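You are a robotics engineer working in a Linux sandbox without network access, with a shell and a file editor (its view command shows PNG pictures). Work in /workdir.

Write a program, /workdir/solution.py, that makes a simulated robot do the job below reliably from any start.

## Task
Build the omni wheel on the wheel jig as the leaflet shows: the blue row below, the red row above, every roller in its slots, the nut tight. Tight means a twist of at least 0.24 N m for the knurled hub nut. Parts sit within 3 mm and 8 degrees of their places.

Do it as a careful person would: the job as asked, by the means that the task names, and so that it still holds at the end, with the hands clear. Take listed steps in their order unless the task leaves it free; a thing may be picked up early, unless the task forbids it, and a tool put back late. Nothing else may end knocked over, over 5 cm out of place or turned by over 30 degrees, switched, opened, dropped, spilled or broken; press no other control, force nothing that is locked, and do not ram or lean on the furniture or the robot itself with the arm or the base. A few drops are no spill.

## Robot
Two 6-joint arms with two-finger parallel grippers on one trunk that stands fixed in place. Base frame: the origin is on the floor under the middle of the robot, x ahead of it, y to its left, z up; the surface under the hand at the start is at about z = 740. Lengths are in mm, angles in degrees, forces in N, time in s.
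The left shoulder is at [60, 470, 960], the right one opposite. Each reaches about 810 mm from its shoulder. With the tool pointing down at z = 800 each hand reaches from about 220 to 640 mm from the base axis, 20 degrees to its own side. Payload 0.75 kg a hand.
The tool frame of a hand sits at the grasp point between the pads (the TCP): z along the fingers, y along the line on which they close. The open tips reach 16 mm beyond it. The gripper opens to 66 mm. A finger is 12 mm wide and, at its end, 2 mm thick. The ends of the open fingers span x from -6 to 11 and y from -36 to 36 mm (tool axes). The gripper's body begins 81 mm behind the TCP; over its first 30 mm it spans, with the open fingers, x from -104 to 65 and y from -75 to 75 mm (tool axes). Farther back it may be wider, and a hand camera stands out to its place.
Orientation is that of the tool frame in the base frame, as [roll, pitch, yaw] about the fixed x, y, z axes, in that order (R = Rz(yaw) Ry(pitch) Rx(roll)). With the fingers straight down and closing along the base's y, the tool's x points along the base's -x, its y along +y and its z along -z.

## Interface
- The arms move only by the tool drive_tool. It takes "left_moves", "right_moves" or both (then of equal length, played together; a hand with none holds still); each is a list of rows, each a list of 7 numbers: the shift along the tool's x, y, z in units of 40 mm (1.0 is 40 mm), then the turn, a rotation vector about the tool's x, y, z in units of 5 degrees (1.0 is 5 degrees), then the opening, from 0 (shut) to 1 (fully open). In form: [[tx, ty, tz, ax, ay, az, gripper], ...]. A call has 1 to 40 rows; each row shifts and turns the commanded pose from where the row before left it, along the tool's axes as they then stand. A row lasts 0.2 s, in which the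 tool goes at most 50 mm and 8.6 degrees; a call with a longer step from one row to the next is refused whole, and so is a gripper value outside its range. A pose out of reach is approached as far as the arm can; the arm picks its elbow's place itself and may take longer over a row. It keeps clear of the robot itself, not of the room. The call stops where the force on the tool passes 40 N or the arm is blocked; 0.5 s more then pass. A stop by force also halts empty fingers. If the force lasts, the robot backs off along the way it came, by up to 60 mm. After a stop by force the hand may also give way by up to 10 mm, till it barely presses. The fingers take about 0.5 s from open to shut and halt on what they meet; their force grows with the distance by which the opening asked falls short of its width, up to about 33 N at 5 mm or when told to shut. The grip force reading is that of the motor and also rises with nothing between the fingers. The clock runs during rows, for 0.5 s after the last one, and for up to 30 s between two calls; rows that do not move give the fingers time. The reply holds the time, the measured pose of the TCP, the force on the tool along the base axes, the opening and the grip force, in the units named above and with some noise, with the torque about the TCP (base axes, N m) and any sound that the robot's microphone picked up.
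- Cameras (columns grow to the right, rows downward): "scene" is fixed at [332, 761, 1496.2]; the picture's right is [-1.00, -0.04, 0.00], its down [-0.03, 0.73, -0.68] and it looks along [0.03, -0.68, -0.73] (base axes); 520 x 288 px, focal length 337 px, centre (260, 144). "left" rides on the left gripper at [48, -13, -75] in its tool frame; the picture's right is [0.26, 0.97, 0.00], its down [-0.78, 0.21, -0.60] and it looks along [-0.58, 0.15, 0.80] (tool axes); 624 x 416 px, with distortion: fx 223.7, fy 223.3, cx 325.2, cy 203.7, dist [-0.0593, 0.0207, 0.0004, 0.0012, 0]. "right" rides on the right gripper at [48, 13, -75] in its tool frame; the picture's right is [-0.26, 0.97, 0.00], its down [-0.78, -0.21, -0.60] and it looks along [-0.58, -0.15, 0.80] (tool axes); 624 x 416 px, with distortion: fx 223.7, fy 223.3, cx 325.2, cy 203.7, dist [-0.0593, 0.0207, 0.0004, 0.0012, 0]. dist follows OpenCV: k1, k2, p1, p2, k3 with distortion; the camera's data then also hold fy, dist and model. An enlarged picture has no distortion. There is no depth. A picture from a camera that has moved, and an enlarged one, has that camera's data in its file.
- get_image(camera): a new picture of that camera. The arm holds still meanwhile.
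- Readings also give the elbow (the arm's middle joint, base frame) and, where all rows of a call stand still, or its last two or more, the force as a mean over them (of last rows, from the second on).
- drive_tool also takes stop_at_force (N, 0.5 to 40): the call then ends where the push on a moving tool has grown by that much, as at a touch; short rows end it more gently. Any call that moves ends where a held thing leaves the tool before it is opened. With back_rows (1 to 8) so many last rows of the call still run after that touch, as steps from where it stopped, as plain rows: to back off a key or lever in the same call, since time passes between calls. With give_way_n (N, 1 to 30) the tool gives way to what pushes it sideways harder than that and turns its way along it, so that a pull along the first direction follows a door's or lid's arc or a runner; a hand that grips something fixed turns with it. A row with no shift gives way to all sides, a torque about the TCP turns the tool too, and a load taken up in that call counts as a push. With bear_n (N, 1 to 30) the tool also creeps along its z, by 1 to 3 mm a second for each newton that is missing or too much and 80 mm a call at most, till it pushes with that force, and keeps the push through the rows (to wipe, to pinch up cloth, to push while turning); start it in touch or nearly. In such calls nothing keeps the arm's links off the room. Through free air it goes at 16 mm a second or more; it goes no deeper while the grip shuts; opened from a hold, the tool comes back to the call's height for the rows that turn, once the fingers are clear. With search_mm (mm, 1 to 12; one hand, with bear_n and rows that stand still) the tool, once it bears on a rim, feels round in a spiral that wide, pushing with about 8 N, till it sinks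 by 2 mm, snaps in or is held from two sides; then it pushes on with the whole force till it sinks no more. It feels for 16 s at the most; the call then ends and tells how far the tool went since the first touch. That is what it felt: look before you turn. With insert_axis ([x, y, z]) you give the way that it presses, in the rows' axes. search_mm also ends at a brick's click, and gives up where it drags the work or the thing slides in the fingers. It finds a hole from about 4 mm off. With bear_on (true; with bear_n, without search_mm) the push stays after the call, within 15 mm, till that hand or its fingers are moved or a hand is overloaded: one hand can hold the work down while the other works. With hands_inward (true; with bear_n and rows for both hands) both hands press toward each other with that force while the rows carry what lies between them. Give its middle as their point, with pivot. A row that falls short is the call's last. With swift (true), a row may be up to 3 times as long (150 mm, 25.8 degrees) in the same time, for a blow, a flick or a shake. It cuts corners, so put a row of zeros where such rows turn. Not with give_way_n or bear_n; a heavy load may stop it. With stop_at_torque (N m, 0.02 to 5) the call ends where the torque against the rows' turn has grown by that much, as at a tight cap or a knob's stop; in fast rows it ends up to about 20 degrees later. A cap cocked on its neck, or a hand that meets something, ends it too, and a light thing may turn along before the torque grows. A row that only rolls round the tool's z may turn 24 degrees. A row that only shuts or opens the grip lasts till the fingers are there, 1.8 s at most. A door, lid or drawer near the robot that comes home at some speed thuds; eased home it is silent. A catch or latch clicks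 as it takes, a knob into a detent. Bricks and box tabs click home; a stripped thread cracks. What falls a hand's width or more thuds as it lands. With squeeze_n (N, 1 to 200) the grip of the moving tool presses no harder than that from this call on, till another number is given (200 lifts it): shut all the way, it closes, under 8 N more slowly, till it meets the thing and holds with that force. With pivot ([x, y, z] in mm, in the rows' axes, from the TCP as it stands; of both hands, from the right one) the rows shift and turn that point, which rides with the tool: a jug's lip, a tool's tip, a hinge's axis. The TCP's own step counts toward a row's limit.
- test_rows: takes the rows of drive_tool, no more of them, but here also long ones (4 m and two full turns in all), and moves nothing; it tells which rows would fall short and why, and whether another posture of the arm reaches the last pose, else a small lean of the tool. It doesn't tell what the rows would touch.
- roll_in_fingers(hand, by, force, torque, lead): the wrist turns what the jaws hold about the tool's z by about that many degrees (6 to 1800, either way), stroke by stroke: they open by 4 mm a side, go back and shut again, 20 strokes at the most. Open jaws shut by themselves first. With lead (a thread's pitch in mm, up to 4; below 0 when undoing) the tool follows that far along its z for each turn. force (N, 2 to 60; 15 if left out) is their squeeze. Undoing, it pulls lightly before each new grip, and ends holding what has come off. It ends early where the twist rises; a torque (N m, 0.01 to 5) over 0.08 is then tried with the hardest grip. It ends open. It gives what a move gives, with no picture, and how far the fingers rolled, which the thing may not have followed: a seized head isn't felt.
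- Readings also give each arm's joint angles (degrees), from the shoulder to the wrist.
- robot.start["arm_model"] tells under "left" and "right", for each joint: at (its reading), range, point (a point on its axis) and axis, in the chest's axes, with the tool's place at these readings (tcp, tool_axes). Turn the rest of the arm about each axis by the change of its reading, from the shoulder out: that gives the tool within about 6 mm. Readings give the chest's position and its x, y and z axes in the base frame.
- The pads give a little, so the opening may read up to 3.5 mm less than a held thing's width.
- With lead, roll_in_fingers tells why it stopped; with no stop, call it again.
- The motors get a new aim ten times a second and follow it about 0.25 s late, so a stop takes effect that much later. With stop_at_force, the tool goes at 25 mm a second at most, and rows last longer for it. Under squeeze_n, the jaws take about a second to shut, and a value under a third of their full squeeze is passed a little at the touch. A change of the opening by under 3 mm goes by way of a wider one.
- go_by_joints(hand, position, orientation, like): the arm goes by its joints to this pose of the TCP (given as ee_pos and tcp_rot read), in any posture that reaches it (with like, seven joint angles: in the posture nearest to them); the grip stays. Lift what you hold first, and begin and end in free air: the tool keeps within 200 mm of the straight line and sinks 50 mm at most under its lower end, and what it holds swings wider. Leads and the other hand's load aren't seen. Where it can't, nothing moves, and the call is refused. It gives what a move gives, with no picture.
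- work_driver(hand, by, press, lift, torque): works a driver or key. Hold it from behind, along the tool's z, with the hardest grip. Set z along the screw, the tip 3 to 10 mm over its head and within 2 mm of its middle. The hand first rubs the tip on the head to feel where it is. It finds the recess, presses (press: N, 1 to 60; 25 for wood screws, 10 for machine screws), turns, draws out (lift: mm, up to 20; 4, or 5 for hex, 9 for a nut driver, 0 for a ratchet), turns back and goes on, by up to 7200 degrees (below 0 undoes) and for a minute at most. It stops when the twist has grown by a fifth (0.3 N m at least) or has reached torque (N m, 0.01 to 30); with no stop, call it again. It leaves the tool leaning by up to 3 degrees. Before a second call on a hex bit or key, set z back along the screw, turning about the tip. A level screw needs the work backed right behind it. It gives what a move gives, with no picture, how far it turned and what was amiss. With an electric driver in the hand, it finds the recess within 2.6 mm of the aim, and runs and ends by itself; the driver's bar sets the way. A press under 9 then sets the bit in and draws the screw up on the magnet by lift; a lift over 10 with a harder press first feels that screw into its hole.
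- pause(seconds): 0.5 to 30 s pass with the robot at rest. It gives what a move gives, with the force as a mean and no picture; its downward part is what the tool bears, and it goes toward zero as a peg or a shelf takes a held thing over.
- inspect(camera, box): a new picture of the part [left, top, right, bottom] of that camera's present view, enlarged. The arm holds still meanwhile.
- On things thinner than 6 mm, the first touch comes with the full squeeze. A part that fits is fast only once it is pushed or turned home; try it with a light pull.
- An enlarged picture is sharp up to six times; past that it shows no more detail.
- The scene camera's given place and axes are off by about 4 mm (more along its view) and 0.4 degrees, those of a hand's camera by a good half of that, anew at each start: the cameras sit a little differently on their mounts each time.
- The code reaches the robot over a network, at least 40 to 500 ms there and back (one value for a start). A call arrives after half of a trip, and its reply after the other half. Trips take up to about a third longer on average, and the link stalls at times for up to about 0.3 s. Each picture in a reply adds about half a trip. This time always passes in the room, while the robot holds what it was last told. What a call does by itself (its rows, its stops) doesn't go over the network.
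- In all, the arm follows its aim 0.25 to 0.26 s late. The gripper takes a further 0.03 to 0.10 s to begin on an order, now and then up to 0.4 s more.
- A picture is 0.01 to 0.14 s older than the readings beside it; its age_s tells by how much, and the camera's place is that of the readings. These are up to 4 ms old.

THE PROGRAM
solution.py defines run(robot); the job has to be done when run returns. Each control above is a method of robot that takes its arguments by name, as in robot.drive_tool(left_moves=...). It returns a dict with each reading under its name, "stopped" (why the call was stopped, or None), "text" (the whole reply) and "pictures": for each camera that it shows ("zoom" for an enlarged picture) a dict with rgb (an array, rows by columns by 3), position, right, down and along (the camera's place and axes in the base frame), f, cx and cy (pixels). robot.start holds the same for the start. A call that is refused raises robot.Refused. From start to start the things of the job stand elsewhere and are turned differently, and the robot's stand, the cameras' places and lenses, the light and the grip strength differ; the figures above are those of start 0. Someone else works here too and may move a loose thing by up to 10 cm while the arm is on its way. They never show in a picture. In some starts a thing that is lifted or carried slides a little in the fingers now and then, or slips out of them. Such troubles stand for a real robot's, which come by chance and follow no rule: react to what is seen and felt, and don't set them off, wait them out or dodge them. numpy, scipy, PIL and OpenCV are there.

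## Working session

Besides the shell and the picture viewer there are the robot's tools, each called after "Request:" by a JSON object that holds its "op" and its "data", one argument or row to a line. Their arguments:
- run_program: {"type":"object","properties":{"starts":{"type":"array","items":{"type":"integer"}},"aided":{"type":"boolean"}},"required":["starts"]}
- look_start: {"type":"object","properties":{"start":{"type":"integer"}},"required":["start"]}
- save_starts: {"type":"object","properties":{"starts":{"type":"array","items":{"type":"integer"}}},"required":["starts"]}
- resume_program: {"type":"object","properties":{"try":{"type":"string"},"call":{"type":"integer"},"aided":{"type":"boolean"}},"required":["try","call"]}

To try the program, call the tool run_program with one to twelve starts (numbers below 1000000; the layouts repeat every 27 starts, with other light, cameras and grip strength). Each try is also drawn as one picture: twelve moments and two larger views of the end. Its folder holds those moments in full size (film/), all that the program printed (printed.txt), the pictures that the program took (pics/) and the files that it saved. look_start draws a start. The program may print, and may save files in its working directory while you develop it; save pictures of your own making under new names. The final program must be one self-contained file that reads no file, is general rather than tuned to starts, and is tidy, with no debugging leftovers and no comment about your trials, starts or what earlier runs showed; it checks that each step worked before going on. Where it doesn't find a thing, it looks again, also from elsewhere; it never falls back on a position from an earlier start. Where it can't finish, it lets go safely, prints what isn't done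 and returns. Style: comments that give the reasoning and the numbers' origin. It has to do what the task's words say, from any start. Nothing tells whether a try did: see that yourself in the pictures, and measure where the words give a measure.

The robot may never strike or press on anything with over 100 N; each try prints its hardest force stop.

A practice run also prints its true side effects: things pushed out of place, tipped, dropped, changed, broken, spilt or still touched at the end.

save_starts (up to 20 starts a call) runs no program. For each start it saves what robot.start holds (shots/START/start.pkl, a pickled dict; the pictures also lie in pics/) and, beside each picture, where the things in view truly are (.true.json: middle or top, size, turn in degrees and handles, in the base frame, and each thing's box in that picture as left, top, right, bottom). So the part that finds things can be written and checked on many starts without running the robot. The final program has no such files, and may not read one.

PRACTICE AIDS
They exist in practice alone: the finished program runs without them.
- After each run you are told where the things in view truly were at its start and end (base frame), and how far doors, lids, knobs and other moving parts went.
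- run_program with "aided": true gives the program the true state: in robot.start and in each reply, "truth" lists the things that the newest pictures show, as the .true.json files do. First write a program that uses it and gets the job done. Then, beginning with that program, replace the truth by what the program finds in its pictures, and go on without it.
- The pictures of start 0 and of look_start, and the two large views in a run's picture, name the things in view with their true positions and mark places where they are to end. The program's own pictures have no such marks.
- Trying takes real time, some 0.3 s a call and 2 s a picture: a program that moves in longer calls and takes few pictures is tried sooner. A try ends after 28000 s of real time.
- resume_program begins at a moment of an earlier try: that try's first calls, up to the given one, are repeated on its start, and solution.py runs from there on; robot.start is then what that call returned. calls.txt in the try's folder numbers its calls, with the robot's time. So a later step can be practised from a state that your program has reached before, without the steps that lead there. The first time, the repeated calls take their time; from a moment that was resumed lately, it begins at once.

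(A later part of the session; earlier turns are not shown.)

```bash
cd /workdir && cat parts/6_job.py | head -520
```

```text
# ------------------------------------------------------------------- the job

# The leaflet's steps: a part, what it goes on, and its seat there. The heights add up the parts'
# thicknesses from the hub's flange. The nut first rests on the stud's end, THREAD above the washer.
STACK = {"blue disc": shift(z=10), "blue cover": shift(z=20), "red disc": shift(z=35) @ rz(30),
         "red cover": shift(z=45) @ rz(30), "washer": shift(z=60), "nut": shift(z=71.5)}
SOCKET = shift(z=28) @ rz(30)                                   # the hub's seat: 6 mm below the jig's top
POCKETS = rz(np.arange(6) * 60) @ shift(39, 0, 7) @ rz(90)      # the rollers' seats: the floors of a disc's slots
STEPS = [("hub", "jig", SOCKET)] + [
    step for name, seat in STACK.items()
    for step in [(name, "hub", seat)] + [("roller", name, pocket) for pocket in POCKETS if "disc" in name]]
THREAD, PITCH = 7.5, 1.5        # the nut's way down, and its way in one turn
# Twists in N m: a free nut reads under 0.1. The aim lies above the task's measure by thrice the reading's noise.
BEARING, TIGHT, AIMED_TWIST = 0.15, 0.24, 0.36
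RIM = 57.0          # the wheel's radius over its rollers, and 6 mm to spare
PATIENCE = 5400     # seconds: more than twice what the job takes


def sits(part, seat):
    """Whether a part is in its seat, by a little stricter measure than the task's 3 mm and 8 degrees.

    A pin beside its slot lifts a roller by 2.5 mm and tilts it by 9 degrees.
    """
    local = inv(seat) @ part.pose
    axis = 0 if part.name == "roller" else 2
    askew = np.degrees(np.arccos(min(abs(local[axis, axis]), 1)))
    note(*(("   sits", part.name, local[:3, 3], askew) if norm(local[:3, 3]) < 25 else ()))
    return norm(local[:2, 3]) < 2.8 and -2.5 < local[2, 3] < 2.2 and askew < 7


class Job:
    """What is known of the table and what is left to do. One arm works at a time while the other is parked."""

    def __init__(self, robot):
        self.arms = [Arm(robot, "left"), Arm(robot, "right")]
        self.things, self.doubtful, self.steps, self.twist = [], [], list(STEPS), 0
        self.working = self.held = self.grasp = None      # the grasp is the tool's pose in the held part's frame
        self.clutter, self.bare = level_grid(BENCH, TABLE, 1)[..., 2].copy(), np.ones((1, 1), bool)

    def the(self, name):
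        return next(thing for thing in self.things if thing.name == name)

    def loose(self, *names):
        return [thing for thing in self.things if thing.name in names and not thing.mounted]

    def lack(self, name):
        """How many things of this name are still to be found."""
        return (12 if name == "roller" else 1) - sum(thing.name == name for thing in self.things)

    def top(self):
        """The wheel's uppermost plate, or before there is one its hub: it shows how the whole wheel stands."""
        return max((thing for thing in self.things if thing.mounted and thing.shape.radius > 30),
                   key=lambda thing: thing.pose[2, 3], default=None)

    def socket(self):
        """The hub's seat in the jig, turned as nearly like the hub as its six sides allow."""
        return nearest("hub", self.the("jig").pose @ SOCKET, self.the("hub").pose)

    def off_axis(self, points):
        return norm((points - self.the("jig").middle)[..., :2], axis=-1)

    def under_rim(self, part):
        """How far a part reaches into the circle of the wheel."""
        return RIM - self.off_axis(apply(part.pose, part.shape.corners)).min()

    def relief(self, *without):
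        """The relief of all that is known, less these things and what the hand holds."""
        return Relief(self.clutter, [thing for thing in self.things if thing not in (*without, self.held)])

    def future(self, *without):
        """The relief with the finished wheel on the jig."""
        hub = self.the("jig").pose @ SOCKET
        wheel = [Thing(name, hub @ seat) for name, seat in STACK.items()] + [Thing("hub", hub)]
        return Relief(self.relief(*without).maps[0], wheel)

    def travel(self, arm, goal, lowest=TABLE):
        """Go to a posture over everything on the way; the other arm makes room first."""
        if self.working not in (None, arm):
            self.travel(self.working, PARKED, TABLE + 120)
        self.working = arm
        load = apply(inv(self.grasp), self.held.shape.corners[::3]) if self.held else BODY[:0]
        arm.follow(route(arm, goal, self.relief(), load, lowest), 1 if arm.opening else 0.6)      # slower with a load
        arm.start_at(arm.aim)       # relative rows let the commanded pose drift by millimetres

    # ---- looking

    def scan(self, scatter):
        """Pictures of the whole work place, a wide and a narrow one from each pose."""
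        views = []
        for arm in self.arms[::-1]:
            for pose in survey_poses(arm, scatter):
                self.travel(arm, arm.joints(pose))
                views += [arm.view([0, 0, 624, 416]), arm.view([156, 0, 468, 208])]
        return views

    def look_around(self, point, distance, radius, count):
        """So many pictures of what is within a radius of a point, taken by the nearer arm."""
        arm, views = min(self.arms, key=lambda arm: norm(arm.shoulder - point)), []
        for tool in viewpoints(arm, point, distance, count, self.relief()):
            self.travel(arm, arm.joints(tool), TABLE + 90)
            views.append(arm.look(point, radius))
        return views

    def examine(self, part):
        """Whether close pictures show the part about where it is taken to be; they refine its pose and the wheel's."""
        near = self.off_axis(part.middle) < RIM
        views = self.look_around(part.middle, 190, 72 if near else part.shape.radius + 25, 3)
        wheel = [thing for thing in self.things if (thing.mounted or thing.name == "jig") and thing is not part]
        new = part not in self.things       # Seen from afar, a lying part's heading is only a rough one.
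        if new and part.name == "roller":
            seek(part, views, self.things, 3, [0], np.outer(range(-30, 31, 6), UP), 1.0)
        elif new and part.name == "hub" and part.pose[2, 2] < 0.5:
            seek(part, views, self.things, 16, (-3, 0, 3), np.outer(range(0, 360, 5), UP))
        part.expect(2, 2, 6)
        adjust(list(itertools.product([*wheel, part] if near else [part], views)), [*self.things, part], CLOSE_FIT)
        if new and part.name in PLATES and upside_down(part, views):
            part.expect(2, 2, 6, part.pose @ OVER[part.name])
            adjust([(part, view) for view in views], self.things, CLOSE_FIT)
        part.score = agreement(part, views, self.things, 0.5)[0]
        note("examined", self.working.robot.n, part.name, part.middle, part.score, len(views))
        return part.score > (FAINT if part.name == "roller" else GOOD)

    def gather(self, names, views, overview=None, sure=1, place=None):
        """Add the lacking things of these names; finds that agree less than `sure` must stand a close look."""
        finds = []
        for name in filter(self.lack, names):
            guesses = list(wheel_guesses(name, self.things))
            if overview:
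                guesses += table_guesses(name, overview, self.things)
            finds += find(name, guesses, views, self.things, self.lack(name))
            if place is not None and all(thing.score < CLEAR for thing in finds):
                finds += find(name, fallen_guesses(name, place, self.things), views, self.things, 1)
        for thing in distinct(finds):
            if not self.lack(thing.name) or thing.score < TRACE:
                continue
            if thing.score > sure:
                self.admit(thing)
            elif all(norm(thing.middle - other.middle) > 2 for other in self.doubtful):
                self.examine(thing)
                self.doubtful.append(thing)
                self.admit_doubtful((GOOD + CLEAR) / 2)

    def admit(self, thing):
        """Count a find among the known things, and no longer as clutter. A washer 14 mm up hides its stand."""
        self.things.append(thing)
        note("found", thing.name, thing.middle, thing.score)
        cell = (thing.middle[:2] - BENCH[::2]).astype(int).tolist()
        cv2.circle(self.clutter, cell, int(thing.shape.radius) + 10, TABLE, -1)
        if thing.name == "washer" and abs(thing.pose[2, 3] - TABLE - 14) < 2.5:
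            self.things.append(Thing("stand", shift(*thing.pose[:2, 3], TABLE)))

    def admit_doubtful(self, least=0.3):
        """Admit the finds that agreed this well at the close look.

        A roller on the black jig agrees little better than that plate's corners do, so it has to wait for better finds.
        """
        for thing in distinct(self.doubtful):
            if thing.score > max(least, GOOD * (thing.name != "roller")) and self.lack(thing.name) and all(
                    norm(thing.middle - other.middle) > 15 for other in self.things if other.name == thing.name):
                self.admit(thing)

    def survey(self):
        """Find everything and calibrate the arms, each by means of the other, from large things to small."""
        for scatter in (False, True, True):
            views = self.scan(scatter)
            calibrate_roughly(self.arms, views)
            self.things, self.doubtful, overview = [], [], Overview(views[::2])
            for names in (["jig"], ["tray"], ["board"], PLATES):
                self.gather(names, views[::2], overview, 0)
            if not self.lack("jig") and len(self.things) > 4:
                break
        else:
            raise Trouble("the jig and the discs are not to be seen")
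        calibrate_finely(self.arms, views, self.things)
        overview = Overview(views)
        self.clutter, self.bare = surroundings(overview, self.things)
        for _ in range(2):      # what is found first refines the calibration for what is still lacking
            self.gather(["hub", "washer", "nut"], views, overview, CLEAR)
            self.gather(["roller"], views, overview, (FAIR + CLEAR) / 2)
            calibrate_finely(self.arms, views, [thing for thing in self.things if thing.name != "stand"])
        self.admit_doubtful()
        self.clutter, self.bare = surroundings(overview, self.things)

    def inspect_jig(self):
        """The jig's square plate leaves two ways for its six-sided socket to be turned; close pictures decide."""
        jig = self.the("jig")
        views = self.look_around(apply(jig.pose, 34 * UP), 170, 62, 3)
        jig.expect(2, 1, 0.5)
        adjust([(jig, view) for view in views], self.things, CLOSE_FIT)
        sockets = [Thing("socket", jig.pose @ rz(angle)) for angle in (0, 90)]
        note("socket", [100 * agreement(socket, views, (), 0.8)[0] for socket in sockets], heading(jig.pose[:, 0]), between(jig.expected, jig.pose))
        jig.expect(1, 1, 0.5, max(sockets, key=lambda socket: agreement(socket, views, (), 0.8)[0]).pose)

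    def move_wheel(self, motion):
        """Note that the wheel has moved, with all that lies on it."""
        foot = self.the("hub").pose[:3, 3]
        for thing in self.things:
            if thing.mounted or thing.middle[2] > foot[2] + 12 and norm((thing.middle - foot)[:2]) < RIM:
                thing.expect(1, 1, 0.7, motion @ thing.pose)

    def inspect_wheel(self):
        """Close pictures of the wheel from all sides. They also show whether it is tilted or turned in its socket."""
        top, foot = self.top(), self.the("jig").pose @ SOCKET
        if top:
            foot = self.socket() if self.off_axis(top.middle) < RIM else self.the("hub").pose     # it may stand aside
        views = self.look_around(apply(foot, 27 * UP), 190, 80, 5)
        if not top:
            return views
        on_hub, fits = inv(self.the("hub").pose) @ top.pose, []
        others = [thing for thing in self.things if thing is not top]
        # The hub tips over its flange's edge, which raises its middle by a quarter of a mm for each degree.
        tipped = [nudge(foot, np.r_[0, 0, norm(tilt) / 4, tilt]) @ on_hub for tilt in square(range(-24, 25, 6))]
        for poses, turns in (([top.pose], (-3, 0, 3)), (tipped, range(-30, 30, 5))):
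            trials = [Thing(top.name, pose) for pose in poses]
            fit = max(trials, key=lambda trial: seek(trial, views, (), 4, (-2, 0, 2, 4), np.outer(turns, UP), 2))
            fit.expect(3, 2, 3)
            for reaches in (CLOSE_FIT[:2], CLOSE_FIT[1:]):
                self.move_wheel(fit.pose @ inv(top.pose))
                adjust([(fit, view) for view in views], others, reaches)
            fits.append((agreement(fit, views, others)[0], fit.pose))
            note("wheel", self.working.robot.n, between(foot @ on_hub, fit.pose), fits[-1][0])
            if fits[-1][0] > GOOD:
                break
        score, pose = max(fits, key=lambda fit: fit[0])
        self.move_wheel((pose if score > FAIR else foot @ on_hub) @ inv(top.pose))
        return views

    def search(self, name, place):
        """Look for a lost part on the wheel, round a place and all over the table, till it is found."""
        self.doubtful, bare = [], (self.bare & (self.relief().maps[0] <= TABLE))[::2, ::2]
        close = self.inspect_wheel() if self.off_axis(place) < 130 else []
        self.gather([name], close)
        if self.lack(name):
            views = self.look_around(np.array([*np.clip(place[:2], (320, -420), (680, 560)), TABLE]), 280, 170, 5)
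            self.gather([name], close + views, views and Overview(views, bare), place=place)
        if self.lack(name):
            views = self.scan(True)
            self.gather([name], views, Overview(views, bare), place=place)
        self.admit_doubtful()

    def observe(self, arm, thing, span):
        """Fit a thing's pose to a new picture, if need be searching within `span` mm. Gives the agreement."""
        view, before, fits = arm.look(thing.middle, thing.shape.radius + span + 8), thing.pose, []
        for reach in (0, span):
            thing.pose = before
            seek(thing, [view], self.things, reach, [0], [(0, 0, 0)], 1.0)
            thing.expect(5, 0.7, 1.5)
            adjust([(thing, view)], self.things, CLOSE_FIT[1:])
            fits.append((agreement(thing, [view], self.things, 0.5)[0], thing.pose))
        score, pose = max(fits, key=lambda fit: fit[0])
        note("saw", arm.robot.n, thing.name, between(before, pose), score)
        thing.expect(1, 1, 1, pose if score > FAIR else before)
        return score

    def hidden(self, arm, tool):
        """Whether at this pose of the hand something, such as the hub, stands between its camera and the held part."""
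        corners = apply(tool @ inv(self.grasp), self.held.shape.corners[::3])
        return self.relief().depth(np.linspace(corners, (tool @ arm.mount)[:3, 3], 20)[1:]).max() > 0

    def feel(self, arm):
        """See how the held part sits in the fingers."""
        part = self.held
        view = arm.look(apply(arm.pose @ inv(self.grasp), part.shape.middle), part.shape.radius + 8)
        fits = []
        for slid in (False, True):
            part.pose = view.tool @ inv(self.grasp)
            if slid:
                turns = box(range(-24, 25, 6), range(-45, 46, 9) if part.name == "roller" else [0], [0])
                seek(part, [view], (), 6, range(-8, 5, 2), turns[:, :2] @ [view.tool[:3, 1], UP], 1.2)
            part.expect(1.5, 1.5, 5)
            adjust([(part, view)], (), CLOSE_FIT)
            fits.append((agreement(part, [view], (), 0.5)[0] - 0.05 * slid, part.pose))
            if fits[0][0] > GOOD:
                break
        score, part.pose = max(fits, key=lambda fit: fit[0])
        note("in hand", arm.robot.n, between(inv(self.grasp), inv(view.tool) @ part.pose), [100 * fit[0] for fit in fits], (inv(view.tool) @ part.pose)[:3, 3], arm.width)
        if score < FAINT:
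            raise Trouble(f"the {part.name} has shifted in the fingers")
        self.grasp = inv(part.pose) @ view.tool
        # No picture shows a round part's spin, so it counts as square to the hand.
        if part.name == "roller":
            self.grasp = rx(np.degrees(np.arctan2(-self.grasp[1, 2], -self.grasp[2, 2]))) @ self.grasp
        elif part.name in ("washer", "nut"):
            self.grasp = rz(-heading(self.grasp[:, 1])) @ self.grasp

    # ---- handling

    def lower(self, arm, goal, heights, across=0.8):
        """Come down through these heights over the goal, but no farther once something bears the hand."""
        for height in heights:
            arm.creep(shift(z=height) @ goal, across)
            note("  at", height, tip_step(arm.goal, arm.pose), between(arm.goal, arm.pose)[3:5], arm.push)
            if arm.push > 6 and tip_step(arm.goal, arm.pose)[3] > 4:
                break

    def pick(self, part, move):
        """Look at the part on the way down, as someone may have moved it; take it, and look at it in the fingers."""
        arm, grasp = move.arm, inv(levelled(part)) @ move.pick
        above = apply(part.pose, part.shape.corners)[:, 2].max() - apply(move.pick, TIP)[2] + 16
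        self.travel(arm, arm.joints(shift(z=above) @ move.pick @ shift(z=-60)), TABLE + 90)
        if self.observe(arm, part, 10) < FAINT:
            raise Trouble(f"the {part.name} is not where it was")
        arm.follow([arm.above(levelled(part) @ grasp, above + rise) for rise in (22, 11, 0)], 0.4)
        if self.observe(arm, part, 3) < TRACE:      # so close, the fingers hide much of it
            raise Trouble(f"the {part.name} is not where it was")
        tool = levelled(part) @ grasp
        if part.name == "washer" and apply(grasp, TIP)[2] > 0:
            tool = shift(z=-3) @ tool       # the tips shut along the table
        arm.grip(move.width + move.gap)
        self.lower(arm, tool, [above - 8])
        arm.settle(1.2)
        self.lower(arm, tool, [*np.arange(above - 16, 9, -9), 6, 2.5, 0])
        arm.settle(0.8, 1.2)
        note("closing", tip_step(arm.goal, arm.pose), arm.push)
        arm.grip(0, 20)     # ample for parts of a few grams
        note("closed", tip_step(arm.goal, arm.pose), arm.width, arm.reply[arm.side + "_grip_force"])
        # The pads give by up to 3.5 mm. A roller taken askew may turn till the fingers have its barrel or its pins.
        if not (18 < arm.width < 37 if part.name == "roller" else -4.5 < arm.width - move.width < 2):
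            raise Trouble(f"the fingers missed the {part.name}")
        inside = inv(arm.pose) @ levelled(part)
        inside[1, 3] = inv(grasp)[1, 3]       # the fingers centre what they shut on
        self.held, self.grasp = part, inv(inside)
        if self.top() and self.top().name in PLATES and part.middle[2] < TABLE + 35 and self.under_rim(part) > 0:
            # Lifted from under the rim, it would tip the wheel.
            outward = unit((part.middle - self.the("jig").middle)[:2]) * self.under_rim(part)
            arm.follow([arm.joints(shift(*outward * share, 1) @ arm.pose) for share in (0.5, 1)], 0.3)
            arm.settle(1.5)
        arm.rise(max(self.relief().depth((arm.pose @ inv(self.grasp))[None, :3, 3]), 8) + 18)   # off a post or the hub
        if not self.hidden(arm, arm.pose):
            self.feel(arm)

    def ending(self, arm, target, drops=False):
        """The cost of putting the held part down at a target as it now sits in the fingers, and the tool's pose."""
        ends = Options(arm, self.held.name, [(self.grasp, arm.width + 1, 0)], target, self.relief(), NARROW_GAP, drops)
        return ends.costs[0], ends.tools[0]

    def put(self, arm, target, holder=None):
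        """Bring the held part to a target, on the table or on its holder, and let go."""
        part, drops = self.held, holder is not None and self.held.name == "roller"
        # Fingers that reach below the part let it go that much higher.
        for rise in (0, 2, 4, 6):
            cost, tool = self.ending(arm, shift(z=rise) @ target, drops)
            if cost < FAR:
                break
        else:
            raise Trouble(f"the {part.name} cannot be put down as it is held")
        note("goal cost", cost, rise)
        aimed, entry = tool @ inv(self.grasp), 0
        if holder and not drops:
            entry = max(apply(holder.pose, holder.shape.corners)[:, 2].max() - aimed[2, 3], 0)
        # The part may slide on the way, so it is looked at once more, as low as the camera has a free sight of it.
        high = next((rise for rise in range(18, 68, 10) if not self.hidden(arm, shift(z=entry + rise - 3) @ tool)), 68)
        self.travel(arm, arm.above(tool, entry + high + 22))
        for last in (False, False, True):
            arm.follow([arm.above(tool, entry + high + rise) for rise in (10, 0)], 0.3)
            self.feel(arm)
            turned = norm(between(tool, aimed @ self.grasp)[3:5]) > 2.5
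            tool = aimed @ self.grasp
            if turned and arm.spare(tool) < -1:
                raise Trouble(f"the {part.name} has turned in the fingers")
            if turned or high > 18:
                arm.follow([arm.above(tool, entry + rise) for rise in range(max(high - 10, 38 * turned), 17, -10)], 0.3)
            if drops:       # The hub has play in its socket, so the disc may have turned.
                before = holder.pose
                if self.observe(arm, holder, 0) < TRACE:
                    raise Trouble(f"the {holder.name} is not where it was")
                aimed = holder.pose @ inv(before) @ aimed
            if self.insert(arm, part.name, aimed, entry) or not holder:
                break
            if last:
                raise Trouble(f"the {part.name} does not go down")
            arm.rise(entry + high + 22 - tip_step(tool, arm.pose)[3])
        part.pose = nearest(part.name, target, aimed)
        self.let_go(arm)

    def insert(self, arm, name, aimed, entry):
        """Lower the held part to a pose, `entry` mm below where it meets its holder. Tells whether it may be let go."""
        tool = aimed @ self.grasp
        self.lower(arm, tool, entry + np.array([11, 7, 4] if entry else [12, 8, 5]))
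        arm.settle(0.8)
        if entry > 20:      # The stud leaves room for one more trim before the hexagon begins.
            self.lower(arm, tool, entry - np.array([3, 9]))
            arm.settle(0.8)
            entry -= 13
        self.lower(arm, tool, np.linspace(entry + 4, 0, int(entry / 7) + 3)[1:], 0.4 if entry else 0.8)
        arm.settle(*(3, 1.5) if entry else (0.8, 1.2))
        note("down", tip_step(tool, arm.pose), between(tool, arm.pose)[3:5], arm.push)
        # Rollers have play along their pins, so a cover's arm may land on one. A turn to and fro frees it.
        # So near its seat it is let go in any case: a pull would jam it on the hexagon and lift the wheel.
        keyed = entry and name not in ("washer", "nut")
        for _ in range(3):
            if keyed and 2 < tip_step(tool, arm.pose)[3] < 10:
                for spin in (5, 0, -5, 0):
                    arm.creep(aimed @ rz(spin) @ self.grasp, 0.2, 0)
                note("wiggled", tip_step(tool, arm.pose), between(tool, arm.pose)[3:5], arm.push)
        miss = tip_step(tool, arm.pose)     # a hub on its socket's rim stands 6 mm too high
        return -4.5 < miss[3] < (3.2 if name == "hub" else 10 if keyed else 6) and (entry or norm(miss[:2]) < 1.8)

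    def let_go(self, arm):
        """Open a little, rise over all that is round the fingers, and only then open wide."""
        self.held = None
        arm.grip(arm.width + 1 + NARROW_GAP)
        arm.rise(np.clip(self.relief().depth(apply(arm.pose, [TIP]), 12), 15, 70) + 14)
        arm.opening = OPEN

    def tip_over(self, arm, tool):
        """Stand the held plate on its rim, leaning on the fingers, and let it down by drawing them back."""
        self.travel(arm, arm.joints(shift(z=55) @ tool))
        arm.follow([arm.joints(shift(z=rise) @ tool) for rise in (35, 18, 2)], 0.3)
        self.held.pose, self.held = retreat(tool, 30) @ inv(self.grasp), None
        arm.grip(OPEN)
        arm.follow([arm.joints(retreat(tool, distance)) for distance in np.linspace(0, RETREAT, 5)[1:]], 0.2)
        arm.follow([arm.joints(shift(z=rise) @ retreat(tool, RETREAT)) for rise in (30, 60)], 0.6)

    def back_off(self):
        """After a trouble: set down what the hand may still hold, and get it into free air."""
        arm = self.working
        for last in (False, False, True):
            try:
                arm.pause()
                spots = self.held and arm.width > 10 and rests(self.arms, self.held, self.future(), self.bare)
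                if spots and not last:
                    arm.rise(np.clip(self.relief().depth(apply(arm.pose, [TIP]), 12), 0, 70) + 25)
                    arm.start_at(arm.aim)
                    self.put(arm, min(spots, key=lambda spot: self.ending(arm, shift(z=4) @ spot)[0]))
                else:
                    self.let_go(arm)
                    arm.start_at(arm.aim)
                return
            except Trouble as trouble:
                print(f"While backing off: {trouble}.")

    def recover(self, trouble):
        note("TROUBLE", self.working.robot.n, trouble, self.working.pose[:3, 3])
        print(f"Looking again: {trouble}.")
        self.back_off()
        if self.working.reply["time"] > PATIENCE:
            raise Trouble("the job has taken too long")

    def carry(self, part, holder, seat, failures):
        """One move of a part toward its seat on the holder, or without these to a rest. Tells whether it worked."""
        # The fingers reach below the washer, so it is let go a little above its seat.
        target = holder and holder.pose @ seat @ shift(z=3.5 * (part.name == "washer"))
        room, upset = (self.relief(part), self.bare, self.future(part)), part.name in PLATES and part.pose[2, 2] < 0
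        if upset:
            move = plan_overturning(self.arms, part, *room)
        elif part.name == "hub" and part.pose[2, 2] < 0.5:
            move = plan_righting(self.arms, part, *room)
        else:
            move = plan(self.arms, part, target, *room, failures)
        note("== plan", move.arm.robot.n, part.name, part.middle, move.arm.side, move.cost, move.width, move.target is target, np.degrees(np.arccos(-0.99999 * np.array([move.pick[2, 2], move.place[2, 2]]))))
        if move.cost >= FAR and self.examine(part):
            if holder and failures > 3:
                raise Trouble(f"no hand can get at the {part.name}")
            if holder and failures and self.top() and part.middle[2] < TABLE + 40 and self.under_rim(part) > -60:
                self.free(part)
            return False
        try:
            if move.cost >= FAR:
                raise Trouble(f"the {part.name} is not where it was")
            self.pick(part, move)
            if upset:
                self.tip_over(move.arm, move.place)
                raise Trouble(f"the {part.name} had to be turned over")
            self.put(move.arm, move.target, holder if move.target is target else None)
            if move.target is target:
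                part.pose = part.pose @ shift(z=-3.5 * (part.name == "washer"))
                if not (self.examine(part) and sits(part, holder.pose @ seat)):
                    raise Trouble(f"the {part.name} is not in its seat")
            return True
        except Trouble as trouble:
            if self.held:
                part.pose = move.arm.pose @ inv(self.grasp)
            place = part.middle
            self.recover(trouble)
            self.things.remove(part)
            if self.off_axis(place) < 130 <= self.off_axis(part.middle):       # it has been set down elsewhere
                self.inspect_wheel()
            self.search(part.name, part.middle)
            return False

    # ---- building

    def easiest(self, part, relief):
        """Each arm's options for taking a part."""
        return [Options(arm, part.name, grasps(part.name), levelled(part), relief, WIDE_GAP) for arm in self.arms]

    def clear_jig(self):
        """Move away the small parts that lie on the wheel or that its growth would make hard to take."""
        def in_the_way(part):
            now, later = [min(end.costs.min() for end in self.easiest(part, relief)) for relief in reliefs]
            return self.under_rim(part) > -3 or later > min(now + 8, 22) and self.off_axis(part.middle) < 200

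        small = self.loose("roller", "nut")
        failures, reliefs = 0, (self.relief(*small), self.future(*small))
        for _ in range(10):
            parts = list(filter(in_the_way, self.loose("roller", "nut")))
            if failures > len(parts) or not parts:
                break
            failures += not self.carry(parts[failures % len(parts)], None, None, failures)

    def choose(self, parts, seat):
        """The roller that suits a pocket best; one that has strayed onto the wheel goes first."""
        relief = self.relief(*parts)
        places = [Options(arm, "roller", grasps("roller"), seat, relief, NARROW_GAP, True) for arm in self.arms]

        def cost(part):
            picks = self.easiest(part, self.relief(part))
            least = min(end.costs.min() for end in picks)
            return (min(move.cost for move in map(Move, picks, places)) - 0.7 * min(least, 20) + FAR * (least >= FAR)
                    - 4 * FAR * (part.middle[2] > TABLE + 40))
        return min(parts, key=cost)

    def reach_for(self, arm, tool, width):
        """Bring the open fingers round something of this width on top of the wheel."""
        self.travel(arm, arm.above(tool, 45))
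        arm.opening = width + WIDE_GAP
        arm.follow([arm.above(tool, rise) for rise in (30, 16)], 0.3)
```

```bash
cd /workdir && sed -n 520,760p parts/6_job.py
```

```text
        arm.follow([arm.above(tool, rise) for rise in (30, 16)], 0.3)
        arm.settle(1.5)
        self.lower(arm, tool, (10, 4))

    def shift_wheel(self, targets):
        """Lift the wheel by its top, and set it down with its hub at the easiest of these poses."""
        hub, wheel = self.the("hub"), [thing for thing in self.things if thing.mounted]
        nuts = [thing for thing in wheel if thing.name == "nut"]
        width, height = (33.4, (inv(hub.pose) @ nuts[0].pose)[2, 3] + 4) if nuts else (16, 65)    # the nut or the stud
        ways = np.concatenate([symmetries("nut") @ pinch(height, lean) for lean in range(-54, 55, 6)])
        start, fingers, choices = hub.pose, finger_points(width + WIDE_GAP), []
        for arm, target in itertools.product(self.arms, targets):
            self.move_wheel(target @ inv(start))
            costs = (strain(arm, start @ ways, fingers, self.relief(*wheel))
                     + strain(arm, target @ ways, fingers, self.relief(hub, *nuts)))
            choices.append((costs.min(), arm, ways[costs.argmin()], target))
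            self.move_wheel(start @ inv(target))
        cost, arm, self.grasp, target = min(choices, key=lambda choice: choice[0])
        note("== level", self.working.robot.n, between(target, start), cost)
        try:
            if cost >= FAR:
                raise Trouble("no hand can get at the hub")
            self.reach_for(arm, start @ self.grasp, width)
            arm.creep(start @ self.grasp)
            arm.settle(1, 1.2)
            arm.grip(0)
            if abs(arm.width - width) > 4:
                raise Trouble("the fingers missed the hub")
            near = norm(between(start, target)[:3]) < RIM
            steps = np.outer(np.linspace(0.2, 1, 5), between(start, shift(z=8) @ (target if near else start)))
            arm.follow([arm.joints(nudge(start, step) @ self.grasp) for step in steps], 0.3)
            self.move_wheel(target @ inv(start))
            if not near:        # The wheel hangs 65 mm below the fingertips.
                arm.rise(50)
                self.travel(arm, arm.above(target @ self.grasp, 60), TABLE + 140)
            arm.follow([arm.above(target @ self.grasp, rise) for rise in (35, 22)], 0.3)
            self.insert(arm, "hub", target, 6)
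            self.let_go(arm)
        except Trouble as trouble:
            self.recover(trouble)
        self.inspect_wheel()

    def stands(self):
        """Whether the wheel is upright and down in its socket."""
        if not self.top():
            return True
        miss = between(self.socket(), self.the("hub").pose)
        return self.top().pose[2, 2] > np.cos(np.radians(2.5)) and norm(miss[:2]) < RIM and miss[2] < 3

    def level_wheel(self):
        """A light push on the rim can wedge the hub askew in its socket: lift it and set it in anew."""
        for _ in range(3):
            if not self.stands():
                self.shift_wheel([self.socket()])

    def free(self, part):
        """Fetch a part from under the wheel or from close behind it. The wheel stands on the table meanwhile."""
        socket = self.socket()
        spots = rests(self.arms, self.top(), self.future(), self.bare)[::3]
        self.shift_wheel([shift(*(spot - socket)[:3, 3]) @ socket for spot in spots])
        self.carry(part, None, None, 0)
        self.clear_jig()
        self.level_wheel()

    def mount(self, name, holder, seat):
        """Work at one step till a part of this name has been seen in the seat."""
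        failures, worked = 0, False
        for _ in range(14):
            for part in self.things:
                if part.name == name and (norm((holder.pose @ seat - part.pose)[:3, 3]) < 10 if part.mounted
                                          else sits(part, holder.pose @ seat)):
                    part.mounted = True
                    part.expect(1, 1, 0.7)
                    return
            self.level_wheel()
            if not self.loose(name):
                self.search(name, holder.middle)
                if not self.loose(name):
                    raise Trouble(f"no {name} is to be seen")
                continue
            parts = self.loose(name)
            part = self.choose(parts, holder.pose @ seat) if name == "roller" else parts[0]
            if "cover" in name and not worked:      # One that fell or stuck may have pushed a roller out.
                if self.under_rim(part) > 0:
                    failures += not self.carry(part, None, None, failures)
                    continue
                self.check_row(self.top())
                self.clear_jig()
            worked = self.carry(part, holder, seat, failures)
            failures += not worked
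        raise Trouble(f"the {name} does not go into its seat")

    def check_row(self, disc):
        """Before a cover hides them: see that the disc still has all its rollers, and replace what it has lost."""
        views = self.inspect_wheel()
        for part in [thing for thing in self.things if thing.name == "roller" and thing.mounted]:
            if apply(inv(disc.pose), part.middle)[2] > 0:
                note("row", part.middle, agreement(part, views, self.things)[0])
                if agreement(part, views, self.things)[0] < 0.2 and not self.examine(part):
                    self.things.remove(part)
        if self.lack("roller"):
            self.search("roller", disc.middle)
        for pocket in POCKETS:
            self.mount("roller", disc, pocket)

    def turn_nut(self, arm, tool, first, last, gap):
        """One stroke from one angle to another, with the nut `gap` above the washer. Gives the angle reached.

        The twist rises over the last 70 degrees or so. Fingers that slip on the knurl roll the nut
        sideways and would tip the wheel, so the steps get short and end where the twist rises no more.
        """
        angle, peak = first, (-1, first)
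        while angle < last and self.twist < AIMED_TWIST and (self.twist < BEARING or angle - peak[1] < 20):
            step = min(5 if self.twist > BEARING else 15 if gap - angle * PITCH / 360 < 1.5 else 60, last - angle)
            arm.follow(arm.joints(tool(np.linspace(angle, angle + step, int(step / 6) + 2)[1:])))
            angle, twists = angle + step, [arm.twist]
            while len(twists) < 3 and np.mean(twists) > max(self.twist, BEARING):
                arm.pause()
                twists.append(arm.twist)
            peak = max(peak, (np.mean(twists), angle))
            self.twist = max(self.twist, peak[0])
            note("  turn", angle, np.multiply(twists, 100), tip_step(arm.goal, arm.pose), arm.width, arm.reply[arm.side + "_grip_force"])
        return angle

    def screw_down(self, nut, hub):
        """Run the nut down and tighten it, stroke by stroke, with the hardest grip."""
        seat = shift(*nut.pose[:2, 3], (hub.pose @ STACK["nut"])[2, 3] - THREAD)
        strokes = {arm: best_stroke(arm, seat, self.relief(nut)) for arm in self.arms}
        arm = min(strokes, key=lambda arm: strokes[arm][0])
        cost, grasp, span = strokes[arm]
        note("== stroke", arm.robot.n, arm.side, cost, span, np.degrees(np.arccos(-0.99999 * grasp[2, 2])))
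        if cost >= FAR:
            raise Trouble("no hand can turn the nut")
        gap, width, tries = nut.pose[2, 3] - seat[2, 3], HOLDS["nut"][0], 0

        def tool(angle, rise=0):
            return shift(z=max(gap, 0) + rise) @ seat @ rz(-angle) @ grasp

        self.reach_for(arm, tool(0), width)
        # The thread may take a turn or two to catch.
        while gap > -4 * PITCH:
            arm.creep(tool(8 * (tries % 4)))
            arm.settle(1.2, 1.5)
            arm.grip(0)
            if abs(arm.width - width) > 4:
                raise Trouble("the fingers missed the nut")
            angle = self.turn_nut(arm, tool, 8 * (tries % 4), span, gap)
            gap -= angle * PITCH / 360
            tries += self.twist > BEARING
            if self.twist > AIMED_TWIST or tries == 8 or tries >= 4 and self.twist > (TIGHT + AIMED_TWIST) / 2:
                break
            # Each new try on the tight nut meets the knurl at another angle.
            arm.grip(width + WIDE_GAP)
            arm.start_at(arm.aim)
            back = arm.joints(tool(np.linspace(angle, 8 * (tries % 4), int(angle / 12) + 2), 9))
            arm.follow([*back, arm.above(tool(8 * (tries % 4)), 4)])
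        nut.pose = shift(z=max(gap, 0) if self.twist > BEARING else THREAD) @ seat
        self.let_go(arm)

    def tighten(self):
        """Done is a nut that has taken the twist and is seen down on the washer: a cocked one would resist as well."""
        hub = self.the("hub")
        for _ in range(3):
            if self.lack("nut") or norm(apply(inv(hub.pose), self.the("nut").middle)[:2]) > 4:
                self.mount("nut", hub, STACK["nut"])
            nut = self.the("nut")
            nut.mounted = True
            try:
                self.level_wheel()
                self.screw_down(nut, hub)
            except Trouble as trouble:
                self.recover(trouble)
                self.inspect_wheel()
            if not self.examine(nut):
                self.things.remove(nut)
                self.search("nut", hub.middle)
            elif sits(nut, hub.pose @ STACK["nut"] @ shift(z=-THREAD)) and self.twist > TIGHT:
                return
            self.twist = 0
        raise Trouble("the nut does not get tight")

    def build(self):
        """Do what is left of the job."""
        if len(self.steps) == len(STEPS):
            for arm in self.arms:
                arm.begin()
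            self.survey()
            self.inspect_jig()
        while self.steps:
            name, holder, seat = self.steps[0]
            if name == "hub" and self.lack("roller"):      # it may lie on the jig
                self.search("roller", self.the("jig").middle)
            if name in ("hub", "blue disc"):
                self.clear_jig()
            self.mount(name, self.the(holder), seat)
            del self.steps[0]
        self.tighten()
        self.inspect_wheel()
        self.level_wheel()
        if not self.stands():
            raise Trouble("the wheel stands askew in the jig's socket")

    def withdraw(self):
        """Leave the hands clear of the wheel."""
        for _ in range(3):
            try:
                self.travel(self.working, PARKED, TABLE + 120)
                return
            except Trouble:
                self.back_off()


def run(robot):
    job = Job(robot)
    for _ in range(3):      # each attempt goes on from where the last one got
        try:
            job.build()
            job.withdraw()
            print(f"The wheel is built; the nut took a twist of {job.twist:.2f} N m.")
            return
        except Exception as trouble:        # whatever has gone wrong, the hand must let go safely
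            print(f"Held up: {trouble}.")
            if job.working:
                job.back_off()
                job.withdraw()
    left = [name for name, _, _ in job.steps] + ["tightening the nut"] * bool(job.twist < TIGHT)
    print(f"Not done: {', '.join(left) or 'seeing that the wheel stands upright on the jig'}.")
```

```bash
cd /workdir && cat parts/5_plan.py
```

```text
# ------------------------------------------------------------------ planning
# Costs only rank the choices: a hand that leans by 25 degrees costs 1, a snug grasp about 10.
FAR = 1000.0                    # the cost of a pose that the hand cannot take
WIDE_GAP, NARROW_GAP = 11, 5    # how much wider than a part the fingers open: to take it, and to let it go
RETREAT = 70                    # how far the fingers draw back till a plate that leans on them has slid off


def round_kernel(radius):
    return cv2.getStructuringElement(cv2.MORPH_ELLIPSE, (2 * int(radius) + 1,) * 2)


def surroundings(overview, things):
    """The heights of what is on the table besides the job's things (1 mm cells), and where the table is bare.

    Whatever differs from the wood in colour is taken to be 45 mm high, as a hand tool may be,
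    except for narrow strips of yellow: they are the tape that marks the work place.
    """
    yellow = cv2.morphologyEx((overview.blue < -0.25).astype(np.uint8), cv2.MORPH_OPEN, round_kernel(6))
    known = cv2.dilate(sum(footprint(thing.shape, thing.pose, overview.grid) for thing in things), round_kernel(6))
    other = ((overview.blue > 0.25) | (np.abs(overview.red) > 0.2) | (overview.light < -0.8) | yellow) & (known == 0)
    count, labels, boxes, _ = cv2.connectedComponentsWithStats(cv2.morphologyEx(other, cv2.MORPH_OPEN, round_kernel(1)))
    heights, bare = np.zeros(labels.shape, np.float32), overview.shown.copy()
    for label in range(1, count):
        left, _, width, _, area = boxes[label]
        if area > 60:
            bare &= labels != label
            if left + width >= labels.shape[1] - 2:     # a leaflet, which leans back from its foot
                heights += 30 * (labels == label) + 5 * np.maximum.accumulate(labels == label, 1).cumsum(1)
            elif left > 2:                              # anything but the floor before the table's edge
                heights += 45 * (labels == label)
    return [image.repeat(2, 0).repeat(2, 1) for image in (TABLE + heights, bare)]


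class Relief:
    """The heights of everything on the table, to keep the hand clear of it."""

    def __init__(self, heights, things):
        self.maps = {0: heights.copy()}
        solids = [apply(thing.pose, solid) for thing in things for solid in thing.shape.solids]
        for solid in sorted(solids, key=lambda solid: solid[:, 2].max()):
            outline = cv2.convexHull((solid[:, :2] - BENCH[::2]).round().astype(np.int32))
            cv2.fillConvexPoly(self.maps[0], outline, solid[:, 2].max())

    def depth(self, points, margin=0):
        """How far the deepest of the points lies in the relief, once that is widened by the margin."""
        if margin not in self.maps:
            self.maps[margin] = cv2.dilate(self.maps[0], round_kernel(margin))
        rows, columns = self.maps[0].shape
        cells = np.clip((points[..., :2] - BENCH[::2]).round().astype(int), 0, (columns - 1, rows - 1))
        return (self.maps[margin][cells[..., 1], cells[..., 0]] - points[..., 2]).max(-1)


def finger_points(width):
    """Points on both fingers at this opening, the closer together the nearer the tips."""
    levels = (16.5, 14, 11, 7, 2, -4, -11, -20, -30, -42, -56)
    sections = np.array([np.interp(levels, FINGER[::-1, 0], column) for column in FINGER[::-1].T]).T
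    points = np.concatenate([box(np.linspace(x0, x1, 4), (y0 + width / 2, y1 + width / 2), [z])
                             for z, x0, x1, y0, y1 in sections])
    return np.r_[points, points * [1, -1, 1]]


# The gripper's body, its two cameras and its motor (tool frame), after the task's figures and the scene camera.
BLOCKS = (((-25, 40), (-80, 80), (-98, -72)), ((44, 68), (-25, 25), (-92, -70)),
          ((-118, -40), (-25, 25), (-140, -92)), ((-40, 20), (-40, 40), (-200,)))
BODY = np.concatenate([box(*[np.linspace(a, b, int((b - a) / 20) + 2) for a, b in (xs, ys)], zs)
                       for xs, ys, zs in BLOCKS])
BODY_CORNERS = np.concatenate([box(*block) for block in BLOCKS])


def near_trunk(arm, q):
    """Whether the robot would refuse these postures: test_rows puts its own base at x < 180, z < 860."""
    body = apply(arm.frames(q, False)[-1], BODY_CORNERS)
    return ((body[..., 0] < 185) & (body[..., 2] < 875)).any(-1)


# For each upright part: the width that is gripped and the height of the fingertips over its foot.
# The washer's second height serves where it lies on the table instead of its stand.
HOLDS = {"hub": (22, 42), "disc": (54, 2.5), "cover": (38, 7.5), "washer": (36, -2.5, 1.5), "nut": (33.4, 4)}


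def pinch(height, lean):
    """A tool pose that closes along y, leans about y and reaches down to a height."""
    corner = 5.25 * np.clip(lean / 45, -1, 1)      # the more lean, the nearer to the tips' lower corner
    rise = (5.25 - abs(corner)) * abs(np.sin(np.radians(lean)))
    return shift(z=height + rise) @ ry(180 - lean) @ shift(*-TIP - [corner, 0, 0])


def grasps(name):
    """The ways to hold a part: (tool pose in its frame, width, cost)."""
    kind = name.split()[-1]
    if kind == "roller":
        # By the pins' ends the fingers stay out of the disc's pocket; the barrel allows other leans.
        return ([(rz(90) @ rx(skew) @ ry(180) @ shift(*[aside, 0, 2.5 + 0.3 * abs(skew)] - TIP), 34.6, cost)
                 for skew, aside, cost in ((0, 0, 0), (0, -2, 0.4), (0, 2, 0.4), (-6, 0, 1.5), (6, 0, 1.5))]
                + [(pinch(-3.5, lean), 22.2, 6) for lean in range(-55, 56, 5)])
    width, *heights = HOLDS[kind]
    return [(rz(spin) @ pinch(height, lean), width, 10 * rank) for rank, height in enumerate(heights)
            for lean in range(-54, 55, 3) for spin in ((70, 90, 110) if kind == "cover" else (90,))]


# Shallow and askew grips, to fetch a roller from a tight corner or from the end of the arm's reach.
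TIGHT_GRASPS = [(rz(spin) @ pinch(height, lean), width, 3 * (height + 3) + abs(spin) / 4)
                for spin, width in ((0, 22.2), (-20, 24), (20, 24), (-40, 29), (40, 29), (-65, 33), (65, 33))
                for lean in range(-54, 55, 6) for height in (-3, -0.5, 2.5)]
# A toppled hub is taken across its hexagon's corners, which then lie level.
TOPPLED_GRASPS = [(inv(TOPPLED["hub"]) @ shift(along) @ rz(spin) @ pinch(5 - along / 7, lean), 25.4, abs(along) / 5)
                  for along in (-12, 0, 10) for spin in (0, 180) for lean in range(-42, 43, 7)]


def symmetries(name):
    """The turns that leave a part as it was."""
    if name == "roller":
        return np.concatenate([rz(flip) @ rx(np.arange(0, 360, 5)) for flip in (0, 180)])
    return rz(np.arange(0, 360, 10 if name in ("washer", "nut") else 60))


def nearest(name, target, pose):
    """Of all the poses in which a part fills a target, the one nearest to its pose."""
    return min(target @ symmetries(name), key=lambda other: norm(between(other, pose)))


def levelled(thing):
    """The thing's pose; a lying roller's is spun about its pins till z points up."""
    if thing.name != "roller" or abs(thing.pose[2, 0]) > 0.9:
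        return thing.pose
    return thing.pose @ rx(np.degrees(np.arctan2(-thing.pose[2, 1], thing.pose[2, 2])))


def strain(arm, tools, fingers, relief):
    """The cost of tool poses: of leaning, of joints near their limits and of coming near to things."""
    spare = np.minimum(arm.spare(tools), arm.spare(shift(z=60) @ tools))
    lean = np.degrees(np.arccos(np.clip(-tools[:, 2, 2], -1, 1)))
    cost = (lean / 25) ** 2 + (np.maximum(20 - spare, 0) / 9) ** 2 + 4 * np.maximum(1.5 - spare, 0)
    cost = np.where(spare > 0, cost, FAR)
    fit = cost < FAR
    if fit.any():
        tips, body = apply(tools[fit], fingers), apply(tools[fit], BODY)
        cost[fit] += FAR * (np.maximum(relief.depth(tips), relief.depth(body, 3) + 6) > 0)
        cost[fit] += FAR * near_trunk(arm, arm.joints(tools[fit]))
        cost[fit] += 2 * np.clip(relief.depth(tips, 3) + 1.5, 0, 4) + 0.2 * np.clip(relief.depth(body, 12) + 20, 0, 20)
    return cost


class Options:
    """For each way that an arm may hold a part at a pose: the least cost, and the tool pose that has it.

    The fingers open `gap` wider than the part. A roller that `drops` into its slots is let go
    as low as the fingers can come: from over 12 mm its barrel could land on the pocket's edge.
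    It may be tilted a little, about the barrel's lower side, which enters the pocket first.
    """

    def __init__(self, arm, name, ways, pose, relief, gap, drops=False):
        self.arm, self.ways, self.pose, self.gap, self.tools = arm, ways, pose, gap, []
        self.costs = np.zeros(len(ways))
        poses = np.concatenate([pose @ shift(z=-7) @ ry(tilt) @ shift(z=7) @ symmetries(name)
                                for tilt in (range(-15, 16, 5) if drops else (0,))])
        if name == "roller":        # Of its spins about the pins, only those are of use that bring the hand from above.
            poses = poses[poses[:, 2, 2] + poses[:, 2, 0] ** 2 > 0.49]
        for way, (grasp, width, cost) in enumerate(ways):
            tools, fingers = poses @ grasp, finger_points(min(width + gap, OPEN))
            if drops:
                rise = np.maximum(relief.depth(apply(tools, fingers), 1) + 0.7, 0)
                tools[:, 2, 3] += rise
                slant = poses[:, 2, 0]
                cost = cost + (rise / 7) ** 3 + FAR * (rise > 19) + (slant / 0.1) ** 2 + (slant / 0.15) ** 4
            cost = cost + strain(arm, tools, fingers, relief)
            self.costs[way] = cost.min()
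            self.tools.append(tools[cost.argmin()])


class Move:
    """The best way for one arm to take a part and put it down, from its options at both ends."""

    def __init__(self, picks, places, extra=0):
        way = np.argmin(picks.costs + places.costs)
        self.arm, self.target, self.cost = picks.arm, places.pose, picks.costs[way] + places.costs[way] + extra
        self.width, self.gap, self.pick, self.place = picks.ways[way][1], picks.gap, picks.tools[way], places.tools[way]


def rests(arms, part, relief, bare):
    """Poses on the bare table where the part could be put down and taken up anew."""
    free = (bare & (relief.maps[0] <= TABLE)).astype(np.uint8)
    room = cv2.distanceTransform(np.pad(free, 1), cv2.DIST_L2, 3)[1:-1:5, 1:-1:5] - (48 if part.name in PLATES else 18)
    grid, poses = level_grid(BENCH, TABLE + 11 * (part.name == "roller"), 5), []
    # Beyond some 560 mm from its shoulder a hand has to lean.
    reaches = np.array([norm(grid[..., :2] - arm.shoulder[:2], axis=2) for arm in arms])
    efforts = (np.maximum(np.abs(reaches - 480) - 80, 0) / 70) ** 2
    for effort, count in ((efforts[0] + efforts[1], 3), (efforts[0], 1), (efforts[1], 1)):     # for both hands or one
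        cost = effort + (np.maximum(60 - room, 0) / 18) ** 2 + FAR * (room < 12) + np.abs(grid[..., 1]) / 300
        cost += (np.maximum(340 - grid[..., 0], 0) / 20) ** 2       # away from the trunk and the table's edge
        for _ in range(count):
            row, column = np.unravel_index(cost.argmin(), cost.shape)
            if cost[row, column] < FAR:
                poses += list(shift(*grid[row, column]) @ rz(np.arange(0, SEARCH[part.name][1], 20)))
            cv2.circle(cost, (int(column), int(row)), 10, FAR, -1)
    return poses


def plan(arms, part, seat, relief, bare, future, failures):
    """The next move that brings the part to its seat: straight there, or to a rest on the table first.

    Without a seat the part just goes to a rest. Rests keep clear of the `future` relief.
    After repeated failures chance has a say, so that another grasp gets its turn.
    """
    def options(pose, gap, ways=grasps(part.name), room=relief, drops=False):
        return [Options(arm, part.name, ways, pose, room, gap, drops) for arm in arms]

    def least(ends):
        return min(end.costs.min() for end in ends)

    def chance(count):
        return 30 * (failures > 1) * (DICE.random(count) < 0.7)

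    picks, places, moves = options(levelled(part), WIDE_GAP), None, []
    for end in picks:
        end.costs += chance(len(end.costs))
    if seat is not None:
        places = options(seat, NARROW_GAP, drops=part.name == "roller")
        moves = list(map(Move, picks, places))
    # A second grasp is worth its risk only where the direct way costs much more than its two ends need.
    tight = part.name == "roller" and least(picks) > 22
    if seat is None or tight or min(move.cost for move in moves) > least(picks) + least(places) + 8:
        if tight:
            costs = np.min([end.costs for end in options(levelled(part), NARROW_GAP + 2, TIGHT_GRASPS)], 0)
            ways = [TIGHT_GRASPS[way] for way in np.argsort(costs + chance(len(costs)))[:6]]
            picks = options(levelled(part), NARROW_GAP + 2, ways)
        for rest in rests(arms, part, future, bare):
            there = options(rest, WIDE_GAP, room=future)
            onward = min(move.cost for move in map(Move, there, places or there))
            ends = options(rest, NARROW_GAP, picks[0].ways) if tight else there
            moves += [Move(pick, end, 6 + min(onward, FAR / 2)) for pick, end in zip(picks, ends)]
    return min(moves, key=lambda move: move.cost)


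def plan_righting(arms, hub, relief, bare, future):
    """The next move that stands a toppled hub up: the hand leans one way to take it and the other way to set it down.

    Where no hand can lean the way that the hub points, it is first turned round as it lies.
    """
    def options(pose, gap, room=future):
        return [Options(arm, "hub", TOPPLED_GRASPS, pose, room, gap) for arm in arms]

    def righting(picks):
        return min((move for ends in upright for move in map(Move, picks, ends)), key=lambda move: move.cost)

    spots, picks = rests(arms, hub, future, bare), options(hub.pose, WIDE_GAP, relief)
    upright = [options(spot, NARROW_GAP) for spot in spots]
    moves = [righting(picks)]
    if moves[0].cost > 30:
        for spot, angle in itertools.product(spots[::3], range(0, 360, 60)):
            there = options(spot @ rz(angle) @ TOPPLED["hub"], WIDE_GAP)
            onward = 20 + righting(there).cost
            moves += [Move(pick, end, onward) for pick, end in zip(picks, there)]
    return min(moves, key=lambda move: move.cost)


def retreat(tool, distance):
    """The pose of a leaning hand that has drawn back at the same height."""
    return shift(*-distance * unit(tool[:2, 2])) @ tool


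def plan_overturning(arms, plate, relief, bare, future):
    """The move that stands an upside-down plate on its rim, 20 degrees past upright, to sink onto its other side.

    It is taken across its core, with as much lean as the pockets leave room for.
    """
    over = OVER[plate.name]
    ways = [(over @ rz(90) @ pinch(over[2, 3] - 7.3, lean), HOLDS["disc"][0], 0) for lean in (-42, -36, 36, 42)]
    picks, moves = [Options(arm, plate.name, ways, plate.pose, relief, WIDE_GAP) for arm in arms], []
    for pick, spot, angle in itertools.product(picks, rests(arms, plate, future, bare)[::3], range(0, 360, 15)):
        standing = spot @ rz(angle) @ shift(y=-48) @ rx(70) @ shift(y=48)
        moves.append(Move(pick, Options(pick.arm, plate.name, ways, standing, future, WIDE_GAP)))
        moves[-1].cost += strain(pick.arm, retreat(moves[-1].place, RETREAT)[None], finger_points(OPEN), future)[0]
        moves[-1].cost += FAR * (abs(moves[-1].place[2, 1]) > 0.1)      # it would lie on the lower finger
    return min(moves, key=lambda move: move.cost)


def route(arm, goal, relief, load, lowest):
    """Joint postures from here to the goal, raised by the shoulder as far as hand and load need to pass.

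    They keep 16 mm to the side and 14 mm above, as the moving hand trails and sags by a centimetre.
    """
    path = np.linspace(arm.q, goal, int((np.abs(goal - arm.q) / [1.5, 2, 2, 4, 4, 8]).max()) + 2)
    points, lifts = np.r_[finger_points(arm.width)[::3], BODY, load], np.arange(0, 30, 1.5)
    need = np.zeros(len(path))
    for lift in lifts:
        raised = path - [0, lift, 0, 0, 0, 0]
        places = apply(arm.frames(raised)[-1], points)
        need[(relief.depth(places, 16) > -14) | (places[..., 2].min(1) < lowest) | near_trunk(arm, raised)] = lift + 1.5
    need = np.minimum(np.maximum.accumulate(need), np.maximum.accumulate(need[::-1])[::-1])     # a single arch
    path[:, 1] -= np.max([need, np.r_[need[1:], 0], np.r_[0, need[:-1]]], 0)
    return [*path, goal]


def viewpoints(arm, point, distance, count, relief):
    """Tool poses with a free sight of a point, from steeply above and from sides as different as the arm can reach."""
    choices = box(range(-30, 51, 10), range(-30, 31, 15), (-90, 0, 90))
    tools = np.array([gaze(arm, point, distance * farther, *angles) for farther in (1, 1.4) for angles in choices])
    sights = (tools @ arm.mount)[:, :3, 3] - point
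    cost = 0.1 * strain(arm, shift(z=-20) @ tools, finger_points(OPEN), relief) + FAR * (arm.spare(tools) < 3)
    cost += 3 * norm(sights, axis=1) / distance
    sights = unit(sights)
    cost += 4 * (relief.depth(point + sights[:, None] * np.arange(25, 90, 8)[:, None], 8) > 0)
    chosen = [np.argmin(cost + 10 * (1 - sights[:, 2]))]
    cost += 30 * np.maximum(0.82 - sights[:, 2], 0)
    while len(chosen) < count:
        cost[chosen] += 10
        chosen.append(np.argmin(cost - 4 * norm(sights[:, None] - sights[chosen], axis=2).min(1)))
    return [tools[i] for i in chosen if cost[i] < FAR / 15]


def best_stroke(arm, nut, relief):
    """The longest easy turn about the nut's axis: its cost, the first tool pose in the nut's frame, its angle.

    Where the jig is too far for an upright hand, the leaning hand swings round the nut like a spanner.
    """
    strokes = []
    for lean in range(-54, 55, 3):
        ways = rz(np.arange(360, -241, -5)) @ pinch(HOLDS["nut"][1], lean)
        cost = strain(arm, nut @ ways, finger_points(HOLDS["nut"][0] + WIDE_GAP), relief)
        cost[1:] += FAR * (np.abs(np.diff(arm.joints(nut @ ways), axis=0)).max(1) > 30)     # a joint would jump
        for angle in range(45, 241, 15):
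            worst = np.lib.stride_tricks.sliding_window_view(cost, angle // 5 + 1).max(1)
            strokes.append((worst.min() + 1000 / angle, ways[worst.argmin()], angle))
    return min(strokes, key=lambda stroke: stroke[0])
```

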